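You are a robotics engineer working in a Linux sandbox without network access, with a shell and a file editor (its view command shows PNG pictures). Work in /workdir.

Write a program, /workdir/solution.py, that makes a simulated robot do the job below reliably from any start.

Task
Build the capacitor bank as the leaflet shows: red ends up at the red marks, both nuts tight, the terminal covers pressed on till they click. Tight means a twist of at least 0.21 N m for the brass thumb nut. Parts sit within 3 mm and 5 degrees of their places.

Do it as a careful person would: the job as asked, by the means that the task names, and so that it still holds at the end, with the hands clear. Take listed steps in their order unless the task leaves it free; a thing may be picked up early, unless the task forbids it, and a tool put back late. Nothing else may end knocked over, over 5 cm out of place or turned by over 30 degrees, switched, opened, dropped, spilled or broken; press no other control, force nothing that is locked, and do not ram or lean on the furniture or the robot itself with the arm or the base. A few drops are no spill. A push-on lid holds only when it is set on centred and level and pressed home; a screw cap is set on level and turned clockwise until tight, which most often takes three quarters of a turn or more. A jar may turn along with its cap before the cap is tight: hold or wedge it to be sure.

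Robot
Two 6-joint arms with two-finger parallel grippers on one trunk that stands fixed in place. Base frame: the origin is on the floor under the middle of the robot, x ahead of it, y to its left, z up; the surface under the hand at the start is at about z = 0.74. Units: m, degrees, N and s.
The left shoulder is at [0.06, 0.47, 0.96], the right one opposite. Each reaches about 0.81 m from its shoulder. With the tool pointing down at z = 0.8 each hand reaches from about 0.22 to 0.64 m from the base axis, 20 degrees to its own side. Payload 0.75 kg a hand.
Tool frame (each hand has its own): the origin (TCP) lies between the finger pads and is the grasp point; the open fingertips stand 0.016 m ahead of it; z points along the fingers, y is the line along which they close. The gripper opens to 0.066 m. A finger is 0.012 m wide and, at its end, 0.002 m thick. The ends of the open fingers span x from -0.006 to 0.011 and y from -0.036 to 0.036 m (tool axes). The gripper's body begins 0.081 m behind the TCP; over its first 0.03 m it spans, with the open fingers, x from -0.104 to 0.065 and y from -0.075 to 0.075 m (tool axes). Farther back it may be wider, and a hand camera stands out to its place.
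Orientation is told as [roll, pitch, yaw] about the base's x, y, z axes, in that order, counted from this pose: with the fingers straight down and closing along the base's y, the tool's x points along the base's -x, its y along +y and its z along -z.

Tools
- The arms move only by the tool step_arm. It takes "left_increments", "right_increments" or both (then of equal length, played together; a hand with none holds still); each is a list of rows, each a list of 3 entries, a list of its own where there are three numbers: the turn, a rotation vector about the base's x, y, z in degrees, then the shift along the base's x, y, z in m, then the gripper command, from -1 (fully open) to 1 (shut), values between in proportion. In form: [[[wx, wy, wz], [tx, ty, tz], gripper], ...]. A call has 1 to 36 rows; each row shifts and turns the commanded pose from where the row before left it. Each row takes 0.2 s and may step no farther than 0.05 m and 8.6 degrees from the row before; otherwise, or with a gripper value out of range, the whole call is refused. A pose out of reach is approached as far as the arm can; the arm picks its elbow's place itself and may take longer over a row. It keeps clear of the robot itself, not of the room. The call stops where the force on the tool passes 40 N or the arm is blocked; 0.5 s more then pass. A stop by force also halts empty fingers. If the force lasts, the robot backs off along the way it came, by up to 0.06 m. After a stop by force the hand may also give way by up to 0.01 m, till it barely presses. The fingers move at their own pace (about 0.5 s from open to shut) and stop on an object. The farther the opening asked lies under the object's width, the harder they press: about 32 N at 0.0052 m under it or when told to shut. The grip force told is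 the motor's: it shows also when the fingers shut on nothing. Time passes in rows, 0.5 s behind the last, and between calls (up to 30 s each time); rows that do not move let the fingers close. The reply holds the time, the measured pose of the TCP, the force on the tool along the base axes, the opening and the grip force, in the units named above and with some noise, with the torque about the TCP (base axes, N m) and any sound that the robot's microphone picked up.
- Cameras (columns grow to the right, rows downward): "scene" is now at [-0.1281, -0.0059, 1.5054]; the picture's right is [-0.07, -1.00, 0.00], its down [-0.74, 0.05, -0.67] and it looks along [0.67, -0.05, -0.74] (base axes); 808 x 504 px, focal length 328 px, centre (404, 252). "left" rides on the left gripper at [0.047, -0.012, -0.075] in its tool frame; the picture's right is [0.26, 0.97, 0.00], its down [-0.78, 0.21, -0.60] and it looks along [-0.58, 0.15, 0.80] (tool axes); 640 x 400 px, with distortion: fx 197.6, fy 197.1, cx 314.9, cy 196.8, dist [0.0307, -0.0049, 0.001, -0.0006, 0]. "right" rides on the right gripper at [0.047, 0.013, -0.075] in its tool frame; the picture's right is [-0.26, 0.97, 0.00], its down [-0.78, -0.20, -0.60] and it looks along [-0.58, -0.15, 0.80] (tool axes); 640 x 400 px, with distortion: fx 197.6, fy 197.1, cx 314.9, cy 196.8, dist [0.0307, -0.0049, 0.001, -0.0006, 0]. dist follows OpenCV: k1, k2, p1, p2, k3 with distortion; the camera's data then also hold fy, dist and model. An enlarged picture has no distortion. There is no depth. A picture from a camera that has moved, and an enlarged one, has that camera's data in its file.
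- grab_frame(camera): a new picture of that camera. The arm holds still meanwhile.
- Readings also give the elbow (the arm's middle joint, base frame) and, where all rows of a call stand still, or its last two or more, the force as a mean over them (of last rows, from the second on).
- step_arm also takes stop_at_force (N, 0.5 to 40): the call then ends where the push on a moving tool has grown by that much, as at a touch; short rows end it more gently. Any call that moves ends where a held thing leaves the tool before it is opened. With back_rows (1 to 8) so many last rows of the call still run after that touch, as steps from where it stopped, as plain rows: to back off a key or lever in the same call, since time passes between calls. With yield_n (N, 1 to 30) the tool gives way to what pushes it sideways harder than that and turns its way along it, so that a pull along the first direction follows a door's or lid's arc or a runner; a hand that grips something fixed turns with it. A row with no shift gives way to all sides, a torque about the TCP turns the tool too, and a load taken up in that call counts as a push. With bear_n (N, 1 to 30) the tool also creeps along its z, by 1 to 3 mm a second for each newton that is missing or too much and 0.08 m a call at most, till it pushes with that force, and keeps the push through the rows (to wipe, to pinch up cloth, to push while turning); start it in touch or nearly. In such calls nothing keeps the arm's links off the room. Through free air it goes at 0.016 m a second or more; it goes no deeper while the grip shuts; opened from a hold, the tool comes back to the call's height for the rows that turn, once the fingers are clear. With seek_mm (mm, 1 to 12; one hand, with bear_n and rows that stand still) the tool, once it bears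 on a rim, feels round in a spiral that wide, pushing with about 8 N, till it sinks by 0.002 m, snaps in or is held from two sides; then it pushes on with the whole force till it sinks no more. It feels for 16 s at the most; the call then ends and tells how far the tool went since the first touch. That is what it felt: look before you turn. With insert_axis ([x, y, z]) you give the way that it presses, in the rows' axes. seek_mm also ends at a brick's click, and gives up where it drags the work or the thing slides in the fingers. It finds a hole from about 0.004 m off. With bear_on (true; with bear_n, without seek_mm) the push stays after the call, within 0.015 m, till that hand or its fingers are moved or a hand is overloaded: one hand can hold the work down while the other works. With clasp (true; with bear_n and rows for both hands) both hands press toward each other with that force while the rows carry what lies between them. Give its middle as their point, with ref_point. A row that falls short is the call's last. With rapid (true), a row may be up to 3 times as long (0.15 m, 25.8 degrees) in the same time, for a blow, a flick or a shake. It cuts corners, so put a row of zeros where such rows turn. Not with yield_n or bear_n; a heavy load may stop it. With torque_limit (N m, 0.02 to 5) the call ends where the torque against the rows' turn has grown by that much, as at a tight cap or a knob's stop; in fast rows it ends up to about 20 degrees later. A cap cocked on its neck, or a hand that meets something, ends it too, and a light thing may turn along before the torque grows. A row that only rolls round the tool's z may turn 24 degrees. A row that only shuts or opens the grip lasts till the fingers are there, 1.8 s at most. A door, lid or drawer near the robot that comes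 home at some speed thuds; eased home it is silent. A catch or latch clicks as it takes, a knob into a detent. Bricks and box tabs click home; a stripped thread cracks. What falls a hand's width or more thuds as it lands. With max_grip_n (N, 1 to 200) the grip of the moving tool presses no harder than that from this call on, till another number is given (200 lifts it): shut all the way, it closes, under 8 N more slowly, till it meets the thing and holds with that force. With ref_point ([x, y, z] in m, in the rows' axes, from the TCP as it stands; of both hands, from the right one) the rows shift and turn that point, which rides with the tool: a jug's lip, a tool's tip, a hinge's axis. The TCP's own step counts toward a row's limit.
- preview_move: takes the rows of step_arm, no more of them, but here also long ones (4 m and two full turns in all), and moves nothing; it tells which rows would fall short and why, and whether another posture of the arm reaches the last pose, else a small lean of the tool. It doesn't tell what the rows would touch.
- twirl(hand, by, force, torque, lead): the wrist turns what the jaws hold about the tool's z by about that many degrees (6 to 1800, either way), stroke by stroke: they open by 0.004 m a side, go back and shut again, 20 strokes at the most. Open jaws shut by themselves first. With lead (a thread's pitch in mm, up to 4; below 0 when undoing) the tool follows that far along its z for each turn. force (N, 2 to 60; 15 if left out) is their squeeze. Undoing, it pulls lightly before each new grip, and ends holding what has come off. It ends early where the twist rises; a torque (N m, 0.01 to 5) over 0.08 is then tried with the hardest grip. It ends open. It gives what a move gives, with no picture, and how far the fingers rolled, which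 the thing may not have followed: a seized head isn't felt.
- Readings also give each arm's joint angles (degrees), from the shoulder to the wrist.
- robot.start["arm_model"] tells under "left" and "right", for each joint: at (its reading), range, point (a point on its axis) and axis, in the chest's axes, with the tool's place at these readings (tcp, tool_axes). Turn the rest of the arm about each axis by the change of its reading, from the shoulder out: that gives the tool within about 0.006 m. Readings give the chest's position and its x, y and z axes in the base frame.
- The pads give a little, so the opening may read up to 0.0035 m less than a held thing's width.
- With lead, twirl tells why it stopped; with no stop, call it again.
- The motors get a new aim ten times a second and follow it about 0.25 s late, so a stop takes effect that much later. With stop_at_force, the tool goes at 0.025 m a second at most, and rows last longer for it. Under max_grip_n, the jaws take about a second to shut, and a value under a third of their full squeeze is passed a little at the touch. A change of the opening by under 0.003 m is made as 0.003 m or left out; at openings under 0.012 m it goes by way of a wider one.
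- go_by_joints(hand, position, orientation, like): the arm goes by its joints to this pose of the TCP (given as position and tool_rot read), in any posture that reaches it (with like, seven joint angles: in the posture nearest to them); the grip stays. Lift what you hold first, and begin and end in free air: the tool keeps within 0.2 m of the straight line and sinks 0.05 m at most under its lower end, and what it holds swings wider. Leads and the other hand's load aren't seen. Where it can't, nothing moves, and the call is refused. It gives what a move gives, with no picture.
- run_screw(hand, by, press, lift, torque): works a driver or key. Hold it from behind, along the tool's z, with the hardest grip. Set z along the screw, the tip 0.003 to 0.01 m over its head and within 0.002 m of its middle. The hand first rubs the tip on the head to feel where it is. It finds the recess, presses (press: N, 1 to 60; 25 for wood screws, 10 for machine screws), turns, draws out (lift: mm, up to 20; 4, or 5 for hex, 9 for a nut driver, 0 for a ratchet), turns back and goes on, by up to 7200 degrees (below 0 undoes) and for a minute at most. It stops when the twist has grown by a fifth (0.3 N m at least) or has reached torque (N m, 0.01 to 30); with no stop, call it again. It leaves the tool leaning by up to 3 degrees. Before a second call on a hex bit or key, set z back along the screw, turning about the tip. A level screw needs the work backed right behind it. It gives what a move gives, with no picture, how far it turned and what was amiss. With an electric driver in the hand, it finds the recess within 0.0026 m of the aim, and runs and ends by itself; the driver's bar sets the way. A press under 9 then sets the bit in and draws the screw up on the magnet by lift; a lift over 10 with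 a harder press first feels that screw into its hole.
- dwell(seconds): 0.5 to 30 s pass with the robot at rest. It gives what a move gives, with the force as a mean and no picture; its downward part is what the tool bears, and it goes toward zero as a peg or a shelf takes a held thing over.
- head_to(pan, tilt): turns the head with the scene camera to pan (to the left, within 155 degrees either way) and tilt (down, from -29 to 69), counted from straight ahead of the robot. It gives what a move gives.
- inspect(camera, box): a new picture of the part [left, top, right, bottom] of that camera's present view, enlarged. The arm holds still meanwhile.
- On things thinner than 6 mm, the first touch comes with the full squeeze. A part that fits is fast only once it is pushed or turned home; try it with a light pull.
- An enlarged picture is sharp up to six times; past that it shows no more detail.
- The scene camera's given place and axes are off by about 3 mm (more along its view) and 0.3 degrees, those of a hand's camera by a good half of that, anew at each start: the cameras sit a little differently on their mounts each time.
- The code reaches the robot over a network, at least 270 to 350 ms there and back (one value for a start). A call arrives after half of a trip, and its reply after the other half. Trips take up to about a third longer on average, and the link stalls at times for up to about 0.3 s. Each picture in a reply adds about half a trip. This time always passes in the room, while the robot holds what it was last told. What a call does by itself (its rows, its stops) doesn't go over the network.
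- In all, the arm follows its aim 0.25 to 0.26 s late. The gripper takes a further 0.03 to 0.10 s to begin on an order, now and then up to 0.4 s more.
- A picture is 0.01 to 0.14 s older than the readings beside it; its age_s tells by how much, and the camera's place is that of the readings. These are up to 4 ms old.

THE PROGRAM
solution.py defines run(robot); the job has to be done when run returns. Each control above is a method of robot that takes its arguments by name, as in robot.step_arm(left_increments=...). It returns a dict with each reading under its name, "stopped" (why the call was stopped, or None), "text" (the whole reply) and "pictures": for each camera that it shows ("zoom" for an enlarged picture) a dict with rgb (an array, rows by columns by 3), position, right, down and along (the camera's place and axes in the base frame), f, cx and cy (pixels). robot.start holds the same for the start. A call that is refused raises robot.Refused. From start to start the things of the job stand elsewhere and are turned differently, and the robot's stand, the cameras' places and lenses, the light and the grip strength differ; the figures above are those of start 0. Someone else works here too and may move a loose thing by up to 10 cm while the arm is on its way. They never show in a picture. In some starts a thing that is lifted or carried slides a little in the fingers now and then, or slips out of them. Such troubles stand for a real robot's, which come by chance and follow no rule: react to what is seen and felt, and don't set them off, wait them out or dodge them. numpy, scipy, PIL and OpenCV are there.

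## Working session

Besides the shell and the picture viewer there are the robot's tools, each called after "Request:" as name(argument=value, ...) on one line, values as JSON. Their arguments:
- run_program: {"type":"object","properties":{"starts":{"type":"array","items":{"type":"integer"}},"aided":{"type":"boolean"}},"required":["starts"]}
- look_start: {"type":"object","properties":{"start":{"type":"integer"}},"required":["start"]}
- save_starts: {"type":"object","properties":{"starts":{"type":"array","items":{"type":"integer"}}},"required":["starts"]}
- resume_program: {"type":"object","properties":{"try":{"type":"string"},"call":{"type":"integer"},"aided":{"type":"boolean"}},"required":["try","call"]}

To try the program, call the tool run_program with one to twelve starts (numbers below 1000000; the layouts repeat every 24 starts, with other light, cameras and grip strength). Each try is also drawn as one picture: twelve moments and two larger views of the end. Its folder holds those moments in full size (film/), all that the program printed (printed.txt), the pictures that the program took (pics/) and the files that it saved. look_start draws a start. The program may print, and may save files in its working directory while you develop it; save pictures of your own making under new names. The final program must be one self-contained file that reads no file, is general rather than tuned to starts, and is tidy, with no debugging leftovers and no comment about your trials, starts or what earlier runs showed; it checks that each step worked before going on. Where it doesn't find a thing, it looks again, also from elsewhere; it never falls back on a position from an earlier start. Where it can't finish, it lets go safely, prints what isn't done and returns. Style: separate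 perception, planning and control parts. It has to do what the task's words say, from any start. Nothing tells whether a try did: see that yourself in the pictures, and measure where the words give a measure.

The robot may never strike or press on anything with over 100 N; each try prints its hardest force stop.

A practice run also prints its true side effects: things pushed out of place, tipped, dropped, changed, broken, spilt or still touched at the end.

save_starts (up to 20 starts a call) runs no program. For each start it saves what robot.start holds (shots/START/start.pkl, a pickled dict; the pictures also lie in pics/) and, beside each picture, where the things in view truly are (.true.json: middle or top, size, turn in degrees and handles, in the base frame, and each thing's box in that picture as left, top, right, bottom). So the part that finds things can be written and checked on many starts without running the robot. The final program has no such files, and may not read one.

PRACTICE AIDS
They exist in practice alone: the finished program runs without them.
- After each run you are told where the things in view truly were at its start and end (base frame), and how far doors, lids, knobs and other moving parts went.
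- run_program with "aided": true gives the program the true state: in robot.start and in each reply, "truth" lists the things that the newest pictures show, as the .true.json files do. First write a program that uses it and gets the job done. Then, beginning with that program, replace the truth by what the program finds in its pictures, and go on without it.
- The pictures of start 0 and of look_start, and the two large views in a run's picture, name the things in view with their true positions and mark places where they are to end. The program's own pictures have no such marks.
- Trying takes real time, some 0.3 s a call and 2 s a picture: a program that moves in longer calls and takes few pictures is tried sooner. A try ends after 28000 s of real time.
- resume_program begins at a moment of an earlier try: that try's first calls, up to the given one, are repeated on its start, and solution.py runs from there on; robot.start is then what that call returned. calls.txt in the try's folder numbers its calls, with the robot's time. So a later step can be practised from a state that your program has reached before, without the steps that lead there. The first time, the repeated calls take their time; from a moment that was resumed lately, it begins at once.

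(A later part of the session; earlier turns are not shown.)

```bash
cd /workdir/dev; cat src/60_control.py
```

```text
# ======================================================================================
# Control: moving the arms and taking pictures
# ======================================================================================

class Trouble(Exception):
    """A step didn't work out."""


def camera_pose(picture):
    axes = np.array([picture["right"], picture["down"], picture["along"]]).T
    return pose(picture["position"], Rotation.from_matrix(axes).as_matrix())


FINGERS_DOWN = np.diag([-1.0, 1, -1])   # the tool's axes from which the robot counts roll, pitch and yaw


def read_pose(reply, side):
    tilt = Rotation.from_euler("xyz", reply[side + "_tool_rot"], degrees=True).as_matrix()
    return pose(reply[side + "_position"], tilt @ FINGERS_DOWN)


def grip_command(opening):
    return float(np.clip((0.0325 - opening) / 0.0335, -1, 1))


GIVE = np.array([0.23, 0.33, 0.15, 1.0, 1.0, 0]) * DEG   # how far each joint gives way to 1 N m
JOLT = np.array([0.06, 0.1, 0.12, 0.05, 0.06, 0.1]) * DEG   # by how much each joint misses a small step


class Arm:
    """One arm. Its soft joints sag and stick, so each command leads its joint by an amount that is learnt on the way."""

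    def __init__(self, rig, side):
        start = rig.robot.start
        self.rig, self.side = rig, side
        self.chain = Chain(np.array(start["chest position"]) + (0.06, 0.47 if side == "left" else -0.47, 0))
        self.calibration = Calibration(self.chain, inverse(read_pose(start, side)) @ camera_pose(start["pictures"][side]))
        self.q, self.grip = self.chain.joints(read_pose(start, side)), -1.0
        self.load, self.hold = None, None   # the body in the hand and its pose in the tool's frame
        self.trim = np.zeros((2, 6))        # what the leads lack, going backward and forward
        self.adrift = True                  # whether the command is only reckoned
        self.take(start)
        self.recall_command()

    @property
    def T(self):
        return self.calibration.pose(self.q)

    def take(self, reply):
        self.opening, self.force = reply[self.side + "_grip_width"], np.array(reply[self.side + "_force"])
        self.torque, self.angles = np.array(reply[self.side + "_ft_torque"]), reply[self.side + "_joint angles"]
        self.stands_at(read_pose(reply, self.side))

    def stands_at(self, read):
        self.calibration.travel(size(twist_between(self.chain.pose(self.q), read) * np.repeat([1, 0.2], 3)))
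        self.q = self.chain.joints(read)
        if self.load:
            self.load.T = self.T @ self.hold

    def bodies(self, q=None, opening=None):
        """The arm's own bodies and what it holds, at a posture."""
        q = self.q if q is None else q
        load = [Body(self.load.shape, self.calibration.pose(q) @ self.hold)] if self.load else []
        return load + arm_bodies(self.calibration, q, self.opening if opening is None else opening)

    def lead(self, q, heading):
        """The command less the joint angle, for joints that go forward (1), backward (-1) or rest (0)."""
        _, elbow, wrist, _ = self.chain.unfold(q)
        reach, forearm = (size((wrist - joint)[:2]) for joint in (self.chain.shoulder, elbow))
        sag, play = np.array([[0, -3.1 * reach, -1.5 * forearm, 0, 0, 0], [0.12, 2.3 * reach, 1.4 * forearm, 0.12, 0.2, 0.2]]) * DEG
        return sag + play * heading + self.trim.mean(0) + np.diff(self.trim, axis=0)[0] * heading / 2

    def recall_command(self):
        """Reckons the present command from the friction that shows in the force reading. For a hand in free air."""
        _, elbow, wrist, axes = self.chain.unfold(self.q)
        torques = [axis @ np.cross(wrist - joint, self.force) for axis, joint in zip(axes, [self.chain.shoulder] * 2 + [elbow])]
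        friction = np.r_[(0, 0.2 * DEG, 0) - GIVE[:3] * torques, 0, 0, 0]
        self.command, self.adrift = self.chain.pose(self.q + self.lead(self.q, 0) + friction), True

    def anchor(self):
        """Makes the reckoned command the true one. For a hand in free air."""
        tilt = Rotation.from_matrix(self.command[:3, :3] @ FINGERS_DOWN).as_euler("xyz", degrees=True)
        try:
            self.rig.call("go_by_joints", hand=self.side, position=self.command[:3, 3].tolist(),
                          orientation=tilt.tolist(), like=list(self.angles))
            self.adrift = False
        except self.rig.robot.Refused:
            note("anchor refused")  #DEV
            self.recall_command()

    def row(self, T):
        """The row that takes the command to a pose, rounded as the robot rounds it."""
        step = twist_between(self.command, T)
        shift, spin = step[:3].round(4), (step[3:] / DEG).round(2)
        self.command = nudged(self.command, np.r_[shift, spin * DEG])
        return [spin.tolist(), shift.tolist(), self.grip]

    def between(self, start, goal, pace):
        """Joint commands from one to another, at most pace metres apart."""
        twists = np.array([self.chain.rates(q) @ (goal - start) for q in np.linspace(start, goal, 9)])
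        count = int(max(np.linalg.norm(twists[:, :3], axis=1).max() / pace, np.abs(goal - start).max() / 0.2,
                        np.linalg.norm(twists[:, 3:], axis=1).max() / min(pace * 6, 0.135))) + 1
        return list(np.linspace(start, goal, count + 1)[1:])

    def send(self, poses, **options):
        for first in range(0, len(poses), 36):
            reply = self.rig.call("step_arm", **{self.side + "_increments": [self.row(T) for T in poses[first:first + 36]]}, **options)
            if f"{self.side} hand out of reach" in reply["text"]:
                reply = dict(reply, stopped="out of reach")
            if reply["stopped"]:
                self.command = self.chain.pose(self.q)
                self.adrift = self.rig.partner(self).adrift = True
                break
        return reply

    def follow(self, postures, pace=0.03, free=True, **options):
        """Moves through postures. In free air it learns from how far it falls short."""
        path, last = [self.chain.joints(self.command)], self.q
        for q in postures:
            heading = np.clip((q - last) / (0.06 * DEG), -1, 1)
            taken_up = last + self.lead(last, heading)
            if np.abs(taken_up - path[-1]).max() > 0.6 * DEG and free:
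                path += self.between(path[-1], taken_up, 0.04)
            path += self.between(path[-1], q + self.lead(q, heading), pace)
            last = q
        if np.abs(path[-1] - path[-2]).max() > 1.2 * DEG:
            path[-1:] = [path[-2] + share * (path[-1] - path[-2]) for share in (0.55, 0.85, 1, 1)]
        reply = self.send([self.chain.pose(q) for q in path[1:]], **options)
        if free and np.abs(last - self.q).max() > 2.5 * DEG and not reply["stopped"]:
            self.recall_command()
        elif free and not reply["stopped"]:
            shares = np.clip([-heading, heading], 0, 1)
            shares[:, 3:] = 1
            shares[:, 1:3] *= np.sin(min(last[2] - self.chain.BENT, np.pi / 2))
            self.trim = np.clip(self.trim + 0.4 * shares * np.clip(last - self.q, -0.6 * DEG, 0.6 * DEG), -1.5 * DEG, 1.5 * DEG)
        return reply

    def line(self, goal):
        """Postures along the straight way to a pose."""
        way = twist_between(self.T, goal)
        count = int(max(size(way[:3]) / 0.02, size(way[3:]) / 0.2)) + 1
        return [self.calibration.joints(nudged(self.T, way * k / count)) for k in range(1, count + 1)]

    def glide(self, goal, pace=0.01, **options):
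        return self.follow(self.line(goal), pace, **options)

    def steer(self, goal, points=None, **options):
        """A short, exact move that places some points. A joint rests where its jolt would do more harm than good."""
        whole, rates = self.calibration.joints(goal) - self.q, self.chain.rates(self.q)
        ways = (carry(self.T, [Z * TIP]) if points is None else points) - self.T[:3, 3]
        effect = np.vstack([(rates[:3] + np.cross(rates[3:].T, way).T) * [[1], [1], [0.35]] for way in ways] + [rates[3:] * 0.03])
        harm = (np.linalg.norm(effect, axis=0) * JOLT) ** 2
        steps = [np.linalg.lstsq(effect * moving, effect @ whole, rcond=None)[0] * moving
                 for moving in itertools.product((0, 1), repeat=6)]
        step = min(steps, key=lambda step: size(effect @ (step - whole)) ** 2 + harm @ (step != 0))
        return self.follow([self.q + step], 0.008 if size(goal[:3, 3] - self.T[:3, 3]) > 0.008 else 0.003, **options)

    def press(self, point, newtons):
        """Bears straight down at a point, from where the tool rests."""
        torques = -self.chain.rates(self.q).T @ np.r_[Z, np.cross(point - self.T[:3, 3], Z)] * newtons
        goal = self.q + self.lead(self.q, np.sign(torques)) + GIVE * torques
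        path = self.between(self.chain.joints(self.command), goal, 0.002)
        return self.send([self.chain.pose(q) for q in path + [goal]])

    def roll(self, to, pace=22 * DEG):
        """Turns only the last joint, to an angle."""
        sweep = to - self.chain.joints(self.command)[5]
        count = int(abs(sweep) / pace) + 1
        reply = self.send([self.command @ pose(R=about(2, sweep * min(k + 1, count) / count)) for k in range(count + 1)])
        if reply["stopped"]:
            raise Trouble(f"the {self.side} wrist was stopped: {reply['stopped']}")

    def relax(self):
        """Takes the strain off the joints."""
        self.follow([self.q], free=False)

    def set_grip(self, grip, **options):
        self.grip = grip
        return self.send([self.command] * 3, **options)


class Rig:
    """The robot: its two arms and its cameras."""

    def __init__(self, robot):
        self.robot = robot
        self.arms = {side: Arm(self, side) for side in ("left", "right")}
        self.left, self.right = self.arms.values()
        self.wide = dict(robot.start["pictures"])   # the last whole picture of each camera
        self.white = {}
        self.scene_error = np.eye(4)

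    def partner(self, arm):
        return self.left if arm is self.right else self.right

    def call(self, name, **arguments):
        reply = getattr(self.robot, name)(**arguments)
        if "left_position" in reply:
            for arm in self.arms.values():
                arm.take(reply)
        return reply

    def as_view(self, camera, picture):
        arm, white = self.arms.get(camera), self.white.get(camera, (1, 1, 1))
        if arm is None:
            view = View(picture, self.scene_error @ camera_pose(picture), np.eye(4), white)
        else:
            view = View(picture, arm.T, arm.calibration.mount, white)
        for other in self.arms.values():
            own = arm_bodies(other.calibration, other.q, other.opening)
            view.screens += own[1:3] if other is arm else own
        return view

    def picture(self, camera, box=None):
        if box is None:
            picture = self.wide[camera] = self.call("grab_frame", camera=camera)["pictures"][camera]
        else:
            picture = self.call("inspect", camera=camera, box=[int(edge) for edge in box])["pictures"]["zoom"]
        if camera in self.arms:
            self.arms[camera].stands_at(camera_pose(picture) @ inverse(self.arms[camera].calibration.given_mount))
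        return picture

    def view(self, camera):
        picture = self.picture(camera)
        if camera not in self.white:
            self.white[camera] = white_of(self.as_view(camera, picture))
        return self.as_view(camera, picture)

    def extent(self, camera, points):
        """The corners of the box round some points in a camera's picture, and that picture's size."""
        frame = np.array(self.wide[camera]["rgb"].shape[1::-1])
        pixels = self.as_view(camera, self.wide[camera]).project(points)
        pixels = pixels[pixels[:, 0] > -1e4].clip(0, frame)
        return (pixels.min(0), pixels.max(0), frame) if len(pixels) else (0 * frame, frame, frame)

    def close_up(self, camera, bodies, margin=0.008):
        """An enlarged view of some bodies."""
        points = np.vstack([carry(body.T, body.shape.probes[::5]) for body in bodies])
        low, high, frame = self.extent(camera, np.vstack([points + margin * way for way in (X, -X, Y, -Y)]))
        span = (frame * np.clip(((high - low) / frame).max(), 1 / 6, 0.95)).astype(int)
        corner = ((low + high - span) / 2).clip(0, frame - span).astype(int)
        return self.as_view(camera, self.picture(camera, [*corner, *(corner + span)]))

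    def panorama(self, area):
        """The scene camera's view of an area of the table, enlarged four times."""
        self.view("scene")
        corners = [(x, y, z) for x, y in itertools.product(*area.T) for z in (TABLE, TABLE + 0.08)]
        low, high, frame = self.extent("scene", np.array(corners))
        span, tiles = frame // 4, {}
        for corner in itertools.product(*(range(int(a), int(b), c) for a, b, c in zip(low, high, span))):
            corner = np.minimum(corner, frame - span)
            tiles[(*corner, *(corner + span))] = self.picture("scene", [*corner, *(corner + span)])
        view = self.as_view("scene", stitch(self.wide["scene"], tiles))
        view.plain = 0.0
        return view
```

```bash
cd /workdir/dev; cat src/70_job.py src/75_work.py
```

```text
# ======================================================================================
# Control: the bench as the robot knows it
# ======================================================================================

def seat_slack(part):
    """The play of a part in its seat."""
    return lying_slack(part, 0.7, {"link": 1.0, "spacer": 0.2, "bar": 0.2}.get(part.kind, 0), 0.25,
                       {"spacer": 0.1, "bar": 0.1}.get(part.kind, 0.5))


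class Bench:
    """The robot and what it has seen of the table."""

    def __init__(self, robot):
        self.rig = Rig(robot)
        self.holder, self.loose, self.seated = None, [], []
        self.walls = [Body(DECK, np.eye(4))]
        self.play = 0.0   # by how many millimetres the holder may have slid since it was last seen

    @property
    def bodies(self):
        return [self.holder] + self.seated + self.loose if self.holder else []

    def room(self, arm, without=()):
        return Room([b for b in self.bodies if b not in without] + self.rig.partner(arm).bodies(), self.walls)

    def travel(self, arm, goal, opening=None, without=()):
        """Takes an arm to a pose through free air."""
        widest = max(arm.opening, opening or 0)
        route = plan_route(arm.calibration, self.room(arm, without), lambda q: arm.bodies(q, widest)[:-1], arm.q,
                           arm.calibration.joints(goal))
        if route is None:
            raise Trouble(f"no free way for the {arm.side} arm")
        if opening is not None:
            arm.grip = grip_command(opening)
        reply = arm.follow(route, pace=0.03 if arm.load else 0.04)
        note("travel", arm.side, len(route), tw(twist_between(goal, arm.T)), "q", arm.q / DEG)  #DEV
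        if reply["stopped"]:
            raise Trouble(f"the {arm.side} arm was stopped: {reply['stopped']}")
        if arm.adrift:
            arm.anchor()

    def park(self, arm):
        aside = np.sign(arm.chain.shoulder[1])
        self.travel(arm, tool_pose((0.24, 0.55 * aside - 0.05, 1.08), -Z, Y))

    def survey(self):
        """Finds all the parts, and with them the scene camera's true pose."""
        view = self.rig.panorama(BENCH)
        given, finder = view.T, Finder(view)
        self.holder, = finder.find("holder", 1, [])
        self.holder.T[2, 3] = rest_poses("holder")[0][2, 3]
        level = lying_slack(self.holder, 8, 2, 0.05, 0.01)
        self.holder.T = turned(self.holder.T, swing(self.holder.axis, Z), self.holder.p)
        refine([view], [self.holder], {view: slack(4, 0.35), self.holder: level})
        self.walls.append(Body(LEAFLET, pose(self.holder.p)))
        for kind in list(COUNTS)[1:]:
            self.loose += finder.find(kind, COUNTS[kind], self.bodies + self.walls)
        free = {body: lying_slack(body, 5, 3, 0.4, 0.2) for body in self.loose}
        heights = {body: min((T[2, 3] - body.p[2] for T in rest_poses(body.kind)), key=abs) for body in self.loose}
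        priors = {body: shifted(body.T, Z * height) for body, height in heights.items()}
        (trace,), _ = refine([view], self.bodies, {view: slack(4, 0.35), self.holder: level, **free}, self.walls,
                             priors={view: given, **priors})
        self.rig.scene_error = view.T @ inverse(given)
        overlay(trace, "survey")  #DEV

    def unsettle(self, play=1.5):
        """Notes that a touch may have shifted the holder."""
        self.play = max(self.play, play)

    def move_holder(self, T):
        """Notes a new pose of the holder and so of all that it holds."""
        motion = T @ inverse(self.holder.T)
        self.holder.T = T
        for part in self.seated:
            part.T, part.seat = motion @ part.T, motion @ part.seat
        return motion

    def take_bearings(self, arm):
        """Learns from a look at the holder where the hand and the holder truly are. Tells whether that worked."""
        view, landmarks = self.rig.view(arm.side), [self.holder] + self.seated
        others = self.loose + [a.load for a in self.rig.arms.values() if a.load]
        sliding = lying_slack(self.holder, self.play + 0.05, self.play / 3 + 0.02, 0, 0)
        lever = np.eye(6)
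        lever[:3, 3:] = np.cross(np.eye(3), view.T[:3, 3] - self.holder.p).T
        doubt = covariance(arm.calibration.slack(arm.q)) + covariance(lever @ sliding)
        before, basis = view.T, np.linalg.cholesky(doubt)
        case("bearings", view, landmarks, basis, others)  #DEV
        search(view, landmarks, view, basis, others)
        free = {view: 3 * basis, **{part: seat_slack(part) for part in self.seated}}
        (trace,), spreads = refine([view], landmarks, free, others, priors={part: part.seat for part in self.seated})
        share, in_sight = trace.support()
        note("bearings", arm.side, f"{share:.2f} {in_sight:.0f}", tw(twist_between(before, view.T)), "sd", tw(np.sqrt(np.diag(spreads[view]))))  #DEV
        overlay(trace, "bearings")  #DEV
        if share < 0.6 or in_sight < 25:
            return False
        noise = 2 * spreads[view] + covariance(slack(0.1, 0.03))
        slid = -covariance(sliding) @ lever.T @ np.linalg.solve(doubt + noise, twist_between(before, view.T))
        if self.play: note("  slid", tw(slid), "holder", self.holder.p * 1e3)  #DEV
        motion, self.play = self.move_holder(nudged(self.holder.T, slid)), 0.0
        arm.calibration.learn(arm.q, motion @ view.camera, noise)
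        arm.stands_at(arm.chain.pose(arm.q))
        return True

    def calibrate(self, arm):
        """Looks at the holder from several sides, with the hand rolled, to learn the arm's errors."""
        aside = np.sign(arm.chain.shoulder[1])
        for x, y, roll, lean in [(-60, 200, 0, 25), (-20, 190, -80, 20), (-100, 130, 60, 25), (-20, 150, 130, 25),
                                 (-130, 220, -140, 5), (-40, 240, 20, 0)]:
            p = self.holder.p + np.array([x, aside * y - (70 if aside < 0 else -30) * aside, 190]) * MM
            out = unit((p - arm.chain.shoulder) * (1, 1, 0))
            forward = turn(np.cross(out, Z) * lean * DEG) @ -Z
            goal = tool_pose(p, forward, turn(Z * aside * -roll * DEG) @ np.cross(Z, out))
            if arm.chain.ease(arm.calibration.joints(goal)) > 0:
                self.travel(arm, goal)
                self.take_bearings(arm)
        note("errors", arm.calibration.errors / arm.calibration.SPREAD, np.sqrt(np.diag(arm.calibration.doubt)) / arm.calibration.SPREAD)  #DEV
# ======================================================================================
# Control: picking up, passing on and putting in
# ======================================================================================

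def misfit(part, seat):
    """How a part lies off a pose: the shift, and the angle that its symmetry doesn't explain."""
    tilt = angle(part.axis, seat[:3, 2])
    if part.kind in PLATES:
        tilt = max(min(tilt, np.pi - tilt), np.arcsin(min(size(np.cross(part.T[:3, 1], seat[:3, 1])), 1)))
    return part.p - seat[:3, 3], tilt


class Worker(Bench):
    """The robot's skills with single parts."""

    def others(self, *but):
        return [b for b in self.bodies + [a.load for a in self.rig.arms.values() if a.load] if b not in but]

    def sight(self, camera, part, basis):
        """Finds a part near where it is believed to be. Tells whether it is there."""
        view, before = self.rig.close_up(camera, [part], 0.015), part.T
        case(part.kind.replace(" ", "_"), view, part, basis, self.others(part))  #DEV
        trace, spread = locate(view, [part], part, basis, self.others(part))
        share, in_sight = trace.support()
        note("sight", camera, part.kind, f"{share:.2f} {in_sight:.0f}", tw(twist_between(before, part.T)), "sd", tw(np.sqrt(np.diag(spread))))  #DEV
        overlay(trace, "sight")  #DEV
        if share < 0.5 or in_sight < 10:
            part.T = before
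            return False
        return True

    def check_hold(self, arm):
        """Measures how the load sits in the fingers."""
        if abs(arm.opening - width_of(arm.load.kind)) > 5 * MM:
            raise Trouble(f"the {arm.load.kind} isn't in the hand")
        if not self.sight(arm.side, arm.load, slack(np.array([2.5, 0.6, 2.5]), np.array([0.6, 3, 0.6]), arm.T[:3, :3])):
            raise Trouble(f"the {arm.load.kind} doesn't show in the hand")
        if arm.load.kind in ("spacer", "bar"):
            self.sight("scene", arm.load, slack(np.array([0.5, 3, 0.5]), np.array([0.3, 0.2, 0.15]), arm.load.T[:3, :3]))
        arm.hold = inverse(arm.T) @ arm.load.T

    def look(self, arm):
        self.take_bearings(arm)
        self.check_hold(arm)

    def feel(self, arm, goal):
        """Lets the fingertips down on a face that they should touch at a pose, to learn how far ahead they truly are."""
        stuck = 0
        for _ in range(12):
            before = arm.T[2, 3]
            arm.steer(shifted(goal, Z * (before - goal[2, 3] - 0.003 - 0.002 * stuck)), free=False)
            stuck = stuck + 1 if before - arm.T[2, 3] < 0.4 * MM else 0
            note("  feel", tw(twist_between(goal, arm.T)))  #DEV
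            if stuck >= 2 and before - goal[2, 3] < 0.005:
                break
        self.unsettle()
        if self.take_bearings(arm) and stuck >= 2:
            note("floor", (goal[2, 3] - arm.T[2, 3]) * 1e3, arm.calibration.errors[6:9] * 1e3)  #DEV
            arm.calibration.learn_height(arm.q, goal[2, 3] - arm.T[2, 3])

    def feel_floor(self, arm):
        goal = tool_pose(carry(self.holder.T, (0, -0.104, TIP)), -Z, -X)
        self.travel(arm, shifted(goal, Z * 0.03), 0.012)
        self.take_bearings(arm)
        for gap in (0.012, 0.005):
            arm.steer(shifted(goal, Z * gap))
        self.feel(arm, goal)
        arm.glide(shifted(goal, Z * 0.03), free=False)

    def grasp(self, arm, part, grip, toward, doubt):
        """Closes in on a part from a direction and grips it. doubt(mm) gives the part's slack."""
        for gaps, off in (((0.018,), 4), ((0.007, 0.002, 0), 1.5)):
            if not self.sight(arm.side, part, doubt(off)):
                raise Trouble(f"the {part.kind} isn't where it was")
            for gap in gaps:
                arm.steer(backed(part.T @ grip, gap, toward))
                note("  down", gap, tw(twist_between(backed(part.T @ grip, gap, toward), arm.T)))  #DEV
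        for _ in range(3):
            miss = arm.T[:3, 3] - (part.T @ grip)[:3, 3]
            if size(miss[:2]) < 1.2 * MM and abs(miss[2]) < (1.5 if part.kind == "cell" else 0.7) * MM:
                break
            arm.steer(part.T @ grip)
            note("  again", tw(twist_between(part.T @ grip, arm.T)))  #DEV
        hold = inverse(arm.T) @ part.T
        arm.set_grip(1.0)
        note("grasp", part.kind, arm.opening * 1e3, arm.force, tw(twist_between(part.T @ grip, arm.T)))  #DEV
        if abs(arm.opening - width_of(part.kind)) > 5 * MM:
            raise Trouble(f"the fingers missed the {part.kind}")
        arm.load, arm.hold = part, shifted(hold, -Y * (hold[1, 3] - inverse(grip)[1, 3]))

    def pick(self, arm, part, tool):
        """Comes down on a part, grips it and lifts it."""
        self.travel(arm, backed(tool, 0.055 if part.kind == "cell" else 0.045, Z), min(width_of(part.kind) + 0.014, WIDEST))
        self.take_bearings(arm)
        self.grasp(arm, part, inverse(part.T) @ tool, Z, lambda off: lying_slack(part, off, off, 0.15, 0.2))
        self.loose.remove(part)
        arm.glide(shifted(arm.T, Z * 0.035))
        self.check_hold(arm)

    def pass_on(self, giver, goal):
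        """Passes a cell to the other hand, on its way to a goal."""
        taker, cell = self.rig.partner(giver), giver.load
        room = Room(self.bodies, self.walls)
        plans = (plan_handover(giver, taker, room, grip)[1] for grip in passing_grips(taker, room, goal))
        give, take = next(filter(None, plans), (None, None))
        if give is None:
            raise Trouble("no way to pass the cell on")
        grip = inverse(give @ giver.hold) @ take
        self.travel(taker, backed(take, 0.07), WIDEST)
        self.travel(giver, give)
        self.check_hold(giver)
        taker.glide(backed(cell.T @ grip, 0.045))
        giver.load = None
        self.loose.append(cell)
        self.grasp(taker, cell, grip, None, lambda off: slack(off, np.array([0.6, 0.6, 0]) * off, cell.T[:3, :3]))
        self.loose.remove(cell)
        giver.set_grip(-1.0)
        note("passed", tw(twist_between(take, taker.T)), tw(twist_between(give, giver.T)), giver.force, taker.force)  #DEV
        giver.glide(backed(giver.T, 0.06))
        self.check_hold(taker)
        return taker

    def fetch_cell(self, goal):
        """Gets a cell into the right hand, gripped at the end that is to be on top."""
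        arms = self.rig.left, self.rig.right
        self.park(self.rig.right)
        (cost, arm, tool), cell = min(((plan_cell(arms, [self.room(arm, [cell]) for arm in arms], cell, goal), cell)
                                       for cell in self.loose if cell.kind == "cell"), key=lambda option: option[0][0])
        note("fetch", cost, arm.side, cell.p)  #DEV
        if tool is None:
            raise Trouble("no cell can be gripped")
        self.pick(arm, cell, tool)
        while arm is self.rig.left or arm.hold[2, 2] * goal[2, 2] > -0.7:
            arm = self.pass_on(arm, goal)
        self.park(self.rig.left)

    def bring(self, arm, goal, **options):
        """Steers the load to a pose. Tells how far its guides then are from their places, seen from above."""
        arm.steer(goal @ inverse(arm.hold), guides(arm.load), **options)
        return guides(arm.load) - carry(goal @ inverse(arm.load.T), guides(arm.load))

    def line_up(self, arm, seat, gap):
        """Brings the load right over its seat."""
        for _ in range(5):
            miss = self.bring(arm, shifted(seat, Z * gap))
            note("  line", gap, (miss * 1e3).round(1).ravel(), tw(twist_between(seat, arm.load.T))[3:])  #DEV
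            if np.abs(miss[:, :2]).max() < 0.7 * MM and miss[:, 2].min() < 1.5 * MM:
                break

    def sink(self, arm, seat, floor):
        """Lets the load down, giving way to its guides, to a height over its seat or till it sinks no more."""
        press, aside = 0.003, np.zeros(3)
        while press < 0.007:
            height = arm.load.p[2] - seat[2, 3]
            if height < floor:
                break
            miss = self.bring(arm, shifted(seat, aside + Z * max(height - press, -0.003)), free=False)
            sunk = height - (arm.load.p[2] - seat[2, 3])
            note("  sink", round(press * 1e3, 1), (aside[:2] * 1e3).round(1), tw(twist_between(seat, arm.load.T)))  #DEV
            if sunk > 0.6 * MM:
                press = 0.003
            elif height - sunk < 1.2 * MM:
                break
            else:
                press, aside = press + 0.0012, aside + 0.7 * miss.mean(0) * (1, 1, 0)

    def seat_for(self, place):
        """The pose for a place's part, shifted by the play of the parts that it is slipped over."""
        goal = self.holder.T @ place.T
        plays = [carry(under.part.T @ inverse(under.part.seat), goal[:3, 3]) - goal[:3, 3] + under.part.seat[:3, 3]
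                 - carry(self.holder.T, under.T[:3, 3]) for under in place.over]
        return shifted(goal, np.mean(plays, 0) * (1, 1, 0)) if plays else goal

    def hover(self, arm, place):
        """Carries the load to just above its guides. Gives its pose in the seat."""
        kind = place.kind
        _, tool = best_stance(arm, self.room(arm), stances(kind, self.seat_for(place), inverse(arm.hold)),
                              width_of(kind) + 0.006, place.depth + 0.02)
        if tool is None:
            raise Trouble(f"no way to put in the {place.name}")
        seat = tool @ arm.hold
        self.travel(arm, shifted(tool, Z * (place.depth + 0.025)))
        for gap in (0.012, 0.005):
            self.look(arm)
            seat = pose(self.seat_for(place)[:3, 3], seat[:3, :3])
            miss = self.bring(arm, shifted(seat, Z * (place.depth + gap)))
            note("  bring", gap, (miss * 1e3).round(1).ravel())  #DEV
        return seat

    def insert(self, arm, place, seat):
        """Lets the load down to a height over its seat. Where it catches on a rim, it is lifted and tried a little aside."""
        rest = place.rest
        for attempt in range(8):
            aim = shifted(seat, about(2, 2.4 * attempt) @ X * 0.8 * MM * np.sqrt(attempt))
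            self.line_up(arm, aim, place.depth + 0.002)
            for floor in ([place.depth - 0.01] if place.depth - rest > 0.02 else []) + [rest - 0.002]:
                self.sink(arm, aim, floor)
                self.look(arm)
                shift, tilt = misfit(arm.load, seat)
                note("held at", tw(twist_between(seat, arm.load.T)))  #DEV
                if shift[2] > max(floor, rest) + 2 * MM or tilt > (1.2 if place.kind in ("spacer", "bar") else 4) * DEG:
                    break
            else:
                return
            arm.glide(shifted(arm.T, Z * (place.depth + 0.007 - shift[2])), free=False)
            self.look(arm)
        raise Trouble(f"the {place.name} doesn't go in")

    def let_go(self, arm):
        """Opens the fingers a little and draws them away."""
        part, arm.load = arm.load, None
        arm.relax()
        arm.set_grip(grip_command(width_of(part.kind) + 0.007))
        arm.glide(backed(arm.T, 0.048 if part.kind == "cell" else 0.035, Z))

    def put(self, arm, place):
        part, seat = arm.load, self.hover(arm, place)
        self.insert(arm, place, seat)
        self.let_go(arm)
        part.seat, place.part = seat, part
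        self.seated.append(part)
        self.take_bearings(arm)
        self.sight(arm.side, part, slack(1.5, 1.5))
        note("seated at", tw(twist_between(seat, part.T)), "trim", arm.trim.ravel() / DEG)  #DEV
```

```bash
cd /workdir/dev; cat src/50_grips.py src/45_room.py; cat exp17.py hook.py
```

```text
# ======================================================================================
# Planning: the leaflet's steps, and how to hold each part
# ======================================================================================

class Place:
    """Where a part belongs in the holder's frame, how deep it sinks in its guides, and the places it is slipped over."""

    def __init__(self, name, kind, y, z, depth, over=(), rest=0, R=np.eye(3)):
        self.name, self.kind, self.T, self.depth = name, kind, pose((0, y * MM, z * MM), R), depth * MM
        self.rest = rest * MM   # how far above its place the part stops, till it is screwed or pressed down
        self.over, self.part = over, None


def leaflet():
    cells = [Place(f"cell {k + 1}", "cell", y, 45, 8, R=end_frame((-1) ** k)[:3, :3]) for k, y in enumerate(SLOTS)]
    red, white = (Place(kind, kind, SLOTS[k], 85, 4.5, [cells[k]]) for kind, k in (("red terminal", 0), ("white terminal", 5)))
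    return [*(Place(f"bottom link {k + 1}", "link", SLOTS[2 * k] - 26, 2.5, 4.5) for k in range(3)),
            *cells,
            Place("spacer", "spacer", 0, 67, 54),
            *(Place(f"top link {k // 2 + 1}", "link", SLOTS[k] - 26, 87.5, 4.5, cells[k:k + 2]) for k in (1, 3)),
            red, white,
            Place("clamp bar", "bar", 0, 95, 28),
            *(Place(f"nut {k + 1}", "nut", y, 100, 18, rest=8) for k, y in enumerate(POSTS[::-1])),
            Place("red cover", "red cover", SLOTS[0], 102.5, 16, [red]),
            Place("black cover", "black cover", SLOTS[5], 102.5, 16, [white])]


TIP = 16.3 * MM   # from the tool's origin to the fingertips
WIDEST = 66 * MM
PLATES = ("link", "spacer", "bar")
# By a kind's last word, in millimetres: the width gripped, the height of the pinch, the lowest height of a fingertip.
PINCH = {"link": (23.8, 0, -1.8), "spacer": (58, 0, -7), "bar": (34, 0, -10), "terminal": (18, 11, 6.3),
         "nut": (27.1, 8.4, 3), "cover": (20, 13, 6), "cell": (46, 26, 12)}


def width_of(kind):
    return PINCH[kind.split()[-1]][0] * MM


def tool_pose(p, forward, closing):
    forward = unit(forward)
    closing = unit(closing - np.dot(closing, forward) * forward)
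    return pose(p, np.array([np.cross(closing, forward), closing, forward]).T)


def spins(kind):
    """The turns about its own axis that leave a part as it is."""
    return [pose(R=about(2, a * DEG)) for a in range(0, 360, 180 if kind in PLATES else 15)]


def guides(part):
    """The points of a part that meet its guides first."""
    low, high = part.shape.bounds
    ends = {"link": 0.03, "spacer": 0.184, "bar": 0.184}.get(part.kind, 0)
    return carry(part.T, [(0, y, (low if part.axis[2] > 0 else high)[2]) for y in {-ends, ends}])


def grips_from_above(kind):
    """Tool poses in an upright part's frame, each with a cost. The hand may lean along the pads, or across on a bar."""
    width, height, lowest = np.array(PINCH[kind.split()[-1]]) * MM
    for lean, tilt in itertools.product(np.arange(-35, 36, 5) * DEG, np.array([-20, -15, -10, 0, 10, 15, 20] if kind == "bar" else [0]) * DEG):
        T = pose(Z * height, about(1, tilt) @ about(0, lean)) @ tool_pose((0, 0, 0), -Z, X)
        corner = abs(T[2, 0]) * 6 * MM + abs(T[2, 1]) * width / 2
        reach = (height - lowest - corner) / -T[2, 2] if kind != "cell" else height - lowest
        yield (lean / (22 * DEG)) ** 2 + (tilt / (15 * DEG)) ** 2, T @ pose(Z * (reach - TIP))


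def end_frame(end):
    """A cell's frame turned so that its z points to an end (1 red, -1 white)."""
    return pose(R=np.eye(3) if end > 0 else UPSIDE_DOWN)


def grips_on_lying(cell, end):
    """Tool poses on a lying cell that leave one end free for the other hand, each with a cost."""
    way = end * cell.axis
    across = unit(np.cross(way, Z))
    for lean, tilt, side in itertools.product(np.arange(0, 51, 10) * DEG, np.arange(-36, 37, 6) * DEG, (1, -1)):
        R = turn(way * tilt) @ turn(across * lean)
        T = tool_pose(cell.p - 10 * MM * way, R @ -Z, R @ across * side)
        yield ((lean - 10 * DEG) / (35 * DEG)) ** 2 + (tilt / (16 * DEG)) ** 2, T @ pose(Z * (5.5 * MM - TIP))


def backed(T, distance, toward=None):
    """A tool pose drawn back between the pads: along the fingers, or as nearly toward a direction as may be."""
    way = -T[:3, 2] if toward is None else unit(toward - (toward @ T[:3, 1]) * T[:3, 1])
    return shifted(T, way * distance)


def strain(arm, T):
    """How awkward a pose is for an arm: infinite out of reach."""
    q = arm.calibration.joints(T)
    if arm.chain.ease(q) < 0:
        return np.inf
    q = q / DEG
    return (max(62 - q[2], 0) / 20) ** 2 + (max(35 - q[4], q[4] - 108, 0) / 15) ** 2 + (q[3] / 120) ** 2 + (q[5] / 150) ** 4


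def crowding(arm, room, T, opening, floor=TABLE + 0.015):
    """How close to other things a hand comes at a pose: infinite if it touches."""
    hand, *fingers, forearm, _ = arm_bodies(arm.calibration, arm.calibration.joints(T), opening)
    gaps = room.clearance([hand, forearm], floor), room.clearance(fingers, 0)
    if gaps[0] < 0.001 or gaps[1] < -0.0015:
        return np.inf
    return (max(0.016 - gaps[0], 0) / 0.008) ** 2 + (max(0.005 - gaps[1], 0) / 0.004) ** 2


def cheapest(options, surcharge):
    """Of (cost, option) pairs, that with the least cost + surcharge(option). The cost is infinite if none will do."""
    best = np.inf, None
    for cost, option in sorted(options, key=lambda pair: pair[0]):
        if cost >= best[0]:
            break
        total = cost + surcharge(option)
        if total < best[0]:
            best = total, option
    return best


def best_stance(arm, room, options, opening, rise):
    """Of (cost, tool pose) pairs, the best to come down on from rise above."""
    options = [(cost + (strain(arm, T) + strain(arm, shifted(T, Z * rise))) / 2, T) for cost, T in options]
    return cheapest(options, lambda T: max(crowding(arm, room, backed(T, gap, Z), opening) for gap in (0.004, rise / 2)))


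def stances(kind, T, grip):
    """The tool poses that hold a part at pose T with one grip."""
    return [(0, T @ spin @ grip) for spin in spins(kind)]


def upright(T):
    """The same body's frame with its z upward."""
    return T @ end_frame(T[2, 2])


def plan_carry(arm, room, part, goal, rise):
    """The cost of taking an upright part to a goal with one hand, and the tool's pose to pick it up."""
    width, picks = width_of(part.kind), {}

    def both_ends(option):
        number, grip = option
        cost, picks[number] = best_stance(arm, room, stances(part.kind, upright(part.T), grip), width + 0.014, 0.045)
        if goal is None or cost == np.inf:
            return cost
        return cost + 1.5 * best_stance(arm, room, stances(part.kind, goal, grip), width + 0.006, rise)[0]

    cost, option = cheapest([(cost, (k, grip)) for k, (cost, grip) in enumerate(grips_from_above(part.kind))], both_ends)
    return cost, picks[option[0]] if option else None


def plan_cell(arms, rooms, cell, goal):
    """The cost of bringing a cell to a goal, the hand to pick it up and that hand's pose."""
    left, right = arms
    top = np.sign(goal[2, 2])
    if abs(cell.axis[2]) > 0.7:
        flip = cell.axis[2] * top < 0
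        options = [(extra, arm, plan_carry(arm, room, cell, None if flip or arm is left else upright(goal), 0.03))
                   for arm, room, extra in zip(arms, rooms, (0, 40) if flip else (60, 8))]
    else:
        options = [(extra, arm, best_stance(arm, room, grips_on_lying(cell, end * top), 0.06, 0.045))
                   for arm, room, end, extra in ((left, rooms[0], 1, 5), (left, rooms[0], -1, 17), (right, rooms[1], -1, 15))]
    return min(((cost + extra, arm, tool) for extra, arm, (cost, tool) in options), key=lambda option: option[0])


def plan_handover(giver, taker, room, grip):
    """The cost of passing a cell in the air to a grip (in the cell's frame, at any spin), and both tools' poses."""
    grips = {giver: inverse(giver.hold), taker: grip}
    axial = max(grips, key=lambda arm: abs(grips[arm][2, 2]) + 0.1 * (arm.side == "right"))
    aside, to_end = np.sign(axial.chain.shoulder[1]), end_frame(-grips[axial][2, 2])
    around, gaps = spins("cell")[::2], []
    for spin in around:
        pairs = [(backed(grips[giver], a), backed(spin @ grip, b)) for a, b in ((0, 0), (0.03, 0), (0, 0.03))]
        gaps.append(min(Room(hand_bodies(give, WIDEST), []).clearance(hand_bodies(take, WIDEST), -1) for give, take in pairs))
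    tight = np.where(np.array(gaps) > 0.006, (np.maximum(0.025 - np.array(gaps), 0) / 0.008) ** 2, np.inf)
    options, count = [], len(around)
    if tight.min() == np.inf:
        return np.inf, None
    for x, y, z, heading, rise in itertools.product((0.31, 0.37), (-0.08, -0.02, 0.04), (0.85, 0.88, 0.92, 0.97),
                                                    (90, 125), (0, 25, 50)):
        frame = pose((x, y, z), about(2, aside * heading * DEG) @ about(1, (90 - rise) * DEG)) @ to_end
        gives, takes = ([frame @ spin @ held for spin in around] for held in grips.values())
        costs = np.add.outer([strain(giver, T) for T in gives], [strain(taker, T) for T in takes]) \
            + tight[(np.arange(count) - np.arange(count)[:, None]) % count] + (z - 0.85) / 0.04
        options += [(costs.flat[k], (gives[k // count], takes[k % count])) for k in np.argsort(costs, None)[:10]]

    def surcharge(poses):
        cost = 0
        for arm, T in zip(grips, poses):
            cost += strain(arm, backed(T, 0.06)) / 2
            if cost < np.inf:
                cost += crowding(arm, room, T, WIDEST, TABLE + 0.03)
        return cost

    return cheapest(options, surcharge)


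def passing_grips(taker, room, goal):
    """The grips, in a cell's frame, by which a hand may take it over on the way to its goal. The best come first."""
    top = np.sign(goal[2, 2])
    along = tool_pose(Z * (PINCH["cell"][2] * MM + TIP), -Z, X)
    if taker.side == "left":
        return [end_frame(-top) @ along] + [tool_pose(X * (TIP - 6 * MM), -X, Y * side) for side in (1, -1)]
    costs = [(cost + 1.5 * best_stance(taker, room, stances("cell", upright(goal), grip), 0.052, 0.03)[0], grip)
             for cost, grip in grips_from_above("cell")]
    final = [grip for cost, grip in sorted(costs, key=lambda pair: pair[0])[:4] if cost < np.inf]
    return [end_frame(top) @ grip for grip in final] + [end_frame(-top) @ along]


def turning_stance(arm, seat, bend=35 * DEG):
    """The lean and the tool's pose for turning the nut of a seat: as upright as a bent elbow allows, the wrist mid-way."""
    knurl = PINCH["nut"][1] * MM
    out = unit((seat[:3, 3] - arm.chain.shoulder) * (1, 1, 0))
    for lean in np.arange(0, 45, 0.5) * DEG:
        tips = (4.2 + 12 * np.sin(lean)) * MM
        T = tool_pose(seat[:3, 3] + Z * knurl, np.sin(lean) * out - np.cos(lean) * Z, np.cross(Z, out)) \
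            @ pose(Z * (knurl - tips - TIP))
        if arm.calibration.joints(T)[2] > arm.chain.BENT + bend:
            break
    return lean, T


def plan_draw(arm, seat):
    """The shift by which to draw an end of the holder nearer, so that a hand can stand upright over its nut."""
    way = unit(0.35 * Y * np.sign(arm.chain.shoulder[1]) - X)
    for length in np.arange(0, 0.061, 0.003):
        if turning_stance(arm, shifted(seat, way * length), 47 * DEG)[0] == 0:
            break
    return way * length


def drawn(holder, point, shift):
    """The holder's pose after it was drawn by a point: it trails, and swivels about its far third."""
    pivot = holder.p + 0.6 * (holder.p - point)
    spoke = (point - pivot) * (1, 1, 0)
    return shifted(turned(holder.T, swing(spoke, spoke + shift), point), shift)
# ======================================================================================
# Planning: keeping clear of things
# ======================================================================================

def hand_bodies(T, opening):
    return [Body(HAND, T)] + [Body(FINGERS[side], T @ pose(Y * side * opening / 2)) for side in FINGERS]


def arm_bodies(calibration, q, opening):
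    """The hand, its fingers, the forearm and the upper arm."""
    _, elbow, wrist, _ = calibration.chain.unfold(q + calibration.errors[:6])
    ends = carry(calibration.stand, [wrist, elbow, calibration.chain.shoulder])
    return hand_bodies(calibration.pose(q), opening) + [Body(LIMB, pose(a, swing(Z, b - a))) for a, b in zip(ends, ends[1:])]


class Room:
    """The things that a moving arm has to keep clear of."""

    FAR = 0.05

    def __init__(self, bodies, walls):
        self.cloud = np.vstack([np.zeros((0, 3))] + [carry(body.T, body.shape.probes) for body in bodies])
        self.walls = walls

    def clearance(self, movers, floor=TABLE):
        least = self.FAR
        for mover in movers:
            low, high = mover.shape.bounds
            local = carry(inverse(mover.T), self.cloud)
            local = local[((local > low - least) & (local < high + least)).all(1)]
            probes = carry(mover.T, mover.shape.probes)
            least = min(least, probes[:, 2].min() - floor, mover.shape.distance(local).min(initial=least),
                        *(wall.shape.distance(carry(inverse(wall.T), probes)).min() for wall in self.walls))
        return least


def plan_route(calibration, room, movers, start, goal):
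    """Postures from start to goal that keep the bodies movers(q) clear. The lowest way that does, or None."""
    ends = [calibration.pose(q) for q in (start, goal)]
    tight = [room.clearance(movers(q), TABLE + 0.015) for q in (start, goal)]

    def raised(T, lift):
        back = (calibration.chain.shoulder - T[:3, 3]) * (1, 1, 0)
        for pull in (0, 0.3, 0.6, 1.0):
            q = calibration.joints(shifted(T, lift * Z + unit(back) * min(lift * pull, max(size(back) - 0.25, 0))))
            if calibration.chain.ease(q) > -6 * DEG and q[4] < calibration.chain.HIGH[4] and q[2] > calibration.chain.BENT + 4 * DEG:
                return q

    def margin(way):
        least = 1.0
        for a, b in zip(way, way[1:]):
            for share in np.linspace(0, 1, int(np.abs(b - a).max() / 0.05) + 2)[1:]:
                q = a + share * (b - a)
                gone = [size(twist_between(calibration.pose(q), T) * np.repeat([1, 0.1], 3)) for T in ends]
                needed = min(0.022, *(gap - 0.004 + 0.25 * distance for gap, distance in zip(tight, gone)))
                least = min(least, room.clearance(movers(q), TABLE + 0.015) - needed)
                if least < best[0]:
                    return least
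        return least

    best = -0.012, None
    for lifts in sorted(itertools.product((0, 0.03, 0.06, 0.1, 0.15, 0.21), repeat=2), key=sum):
        way = [start] + [raised(T, lift) for T, lift in zip(ends, lifts) if lift] + [goal]
        spare = -1 if any(q is None for q in way) else margin(way)
        if spare > best[0]:
            best = spare, way[1:]
        if spare >= 0:
            break
    return best[1]
def upgrade(B):
    B.__class__=Fitter; renew(B); B.play=1.5
    for a in B.rig.arms.values(): a.adrift=True; a.angles=ROBOT.start[a.side+'_joint angles'] if a.side+'_joint angles' in ROBOT.start else None; a.trim*=0
def job(robot):
    B=restore('/workdir/runs/022_start1/state_963.pkl'); rig=B.rig; upgrade(B)
    arm=rig.right; arm.glide(backed(arm.T,0.04))
    B.fasten(*B.places[15:17])
    checkpoint(B,'tight')
    B.park(rig.left)
    place=B.places[18]; goal=B.holder.T@place.T
    (cost,tool),part=min(((plan_carry(arm,B.room(arm,[p]),p,goal,place.depth+0.02),p) for p in B.loose if p.kind==place.kind),key=lambda o:o[0][0])
    B.pick(arm,part,tool); seat=B.hover(arm,place)
    checkpoint(B,'cover hover')
    B.line_up(arm,seat,place.depth+0.002); B.sink(arm,seat,-0.002); B.look(arm); note('held at',tw(twist_between(seat,arm.load.T)))
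    for N in (5,10,15,20,26):
        r=arm.press(arm.load.p,N); note('press',N,arm.force,tw(twist_between(seat,arm.load.T)))
    arm.relax(); B.unsettle(); B.look(arm); note('held at',tw(twist_between(seat,arm.load.T)))
    B.let_go(arm); B.take_bearings(arm); B.sight(arm.side,part,slack(1.5,1.5)); note('at',tw(twist_between(seat,part.T)))
# ---------------- development harness (never in the final program) ----------------
import pickle, time, traceback, sys, base64, zlib
np.set_printoptions(precision=2,suppress=True,linewidth=200)
class Logged:
    def __init__(s,robot):
        s.robot=robot; s.start=robot.start; s.Refused=robot.Refused; s.n=0; s.f=open('log.pkl','wb'); s.t0=time.time(); s.t=0
        pickle.dump(('start',{},robot.start),s.f)
    def __getattr__(s,name):
        if name.startswith('__'): raise AttributeError(name)
        def call(**k):
            s.n+=1
            w=time.time(); r=getattr(s.robot,name)(**k); s.t=r.get('t',s.t)
            rr=dict(r,real=time.time()-w)
            if rr.get('pictures'): rr['pictures']={c:{**p,'rgb':cv2.imencode('.jpg',p['rgb'],[1,97,cv2.IMWRITE_JPEG_SAMPLING_FACTOR,cv2.IMWRITE_JPEG_SAMPLING_FACTOR_444])[1]} for c,p in rr['pictures'].items()}
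            pickle.dump((name,k,rr),s.f); s.f.flush()
            extra=[l for l in r.get('text','').split('\n') if not l.startswith(('left_','right_','chest','head pan','t:','taken','left joints','right joints','stops so far')) and l.strip()] if name not in('grab_frame','inspect') else []
            if extra or r.get('stopped'): note('  !',name,r.get('stopped'),extra)
            return r
        return call
ROBOT=None; NOTES=open('notes.txt','w')
def note(*a):
    print(f'[{ROBOT.n if ROBOT else 0}]',*a,file=NOTES,flush=True)
def tw(t): return np.round(np.r_[t[:3]*1e3,t[3:]/DEG],1)
def overlay(tr,name,crop=False):
    v=tr.view; im=(255*np.clip(v.rgb,0,1)[:,:,::-1]**0.8).astype(np.uint8).copy()
    if len(tr.rows):
        off,sure=tr.match(2.5)
        for p,n,a,s in zip(tr.pixels,tr.normal,off,sure):
            c=(0,255,0) if s>0.2 and abs(a)<1.2 else (255,0,255); t=n[::-1]*(1,-1)*1.5
            cv2.line(im,tuple(np.round((p-t)*8).astype(int).tolist()),tuple(np.round((p+t)*8).astype(int).tolist()),c,1,cv2.LINE_AA,3)
    cv2.imwrite(f'o{ROBOT.n:04d}_{name}.jpg',im)

RESUME=None
def _ids(robot):
    d={('shape',k):v for k,v in SHAPES.items()}; d.update({('f',k):v for k,v in FINGERS.items()})
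    d.update({('g',k):v for k,v in globals().items() if isinstance(v,(type,Shape)) and k[0].isupper()}); d['robot',0]=robot
    return d
def checkpoint(obj,label):
    back={id(v):k for k,v in _ids(ROBOT).items()}
    class P(pickle.Pickler):
        def persistent_id(s,o): return back.get(id(o))
    with open(f'state_{ROBOT.n}.pkl','wb') as f: P(f).dump((ROBOT.n,obj))
    note('=====',label,f't={ROBOT.t:.0f} real={time.time()-ROBOT.t0:.0f}')
def case(name,view,*args):
    back={id(v):k for k,v in _ids(ROBOT).items()}
    class P(pickle.Pickler):
        def persistent_id(s,o): return back.get(id(o))
    rgb=view.rgb; view.rgb=cv2.imencode('.jpg',np.clip(rgb*200,0,255).round().astype(np.uint8),[1,98,cv2.IMWRITE_JPEG_SAMPLING_FACTOR,cv2.IMWRITE_JPEG_SAMPLING_FACTOR_444])[1]
    with open(f'c{ROBOT.n:04d}_{name}.pkl','wb') as f: P(f).dump((view,)+args)
    view.rgb=rgb
def restore(path):
    d=_ids(ROBOT)
    class U(pickle.Unpickler):
        def persistent_load(s,k): return d[tuple(k)]
    ROBOT.n,obj=U(open(path,'rb')).load()
    return obj

def renew(B):
    old=B.places; B.places=leaflet()
    for a,b in zip(old,B.places): b.part=a.part
def run(robot):
    global ROBOT; ROBOT=robot=Logged(robot)
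    try: job(robot)
    except Exception: note(traceback.format_exc())
```

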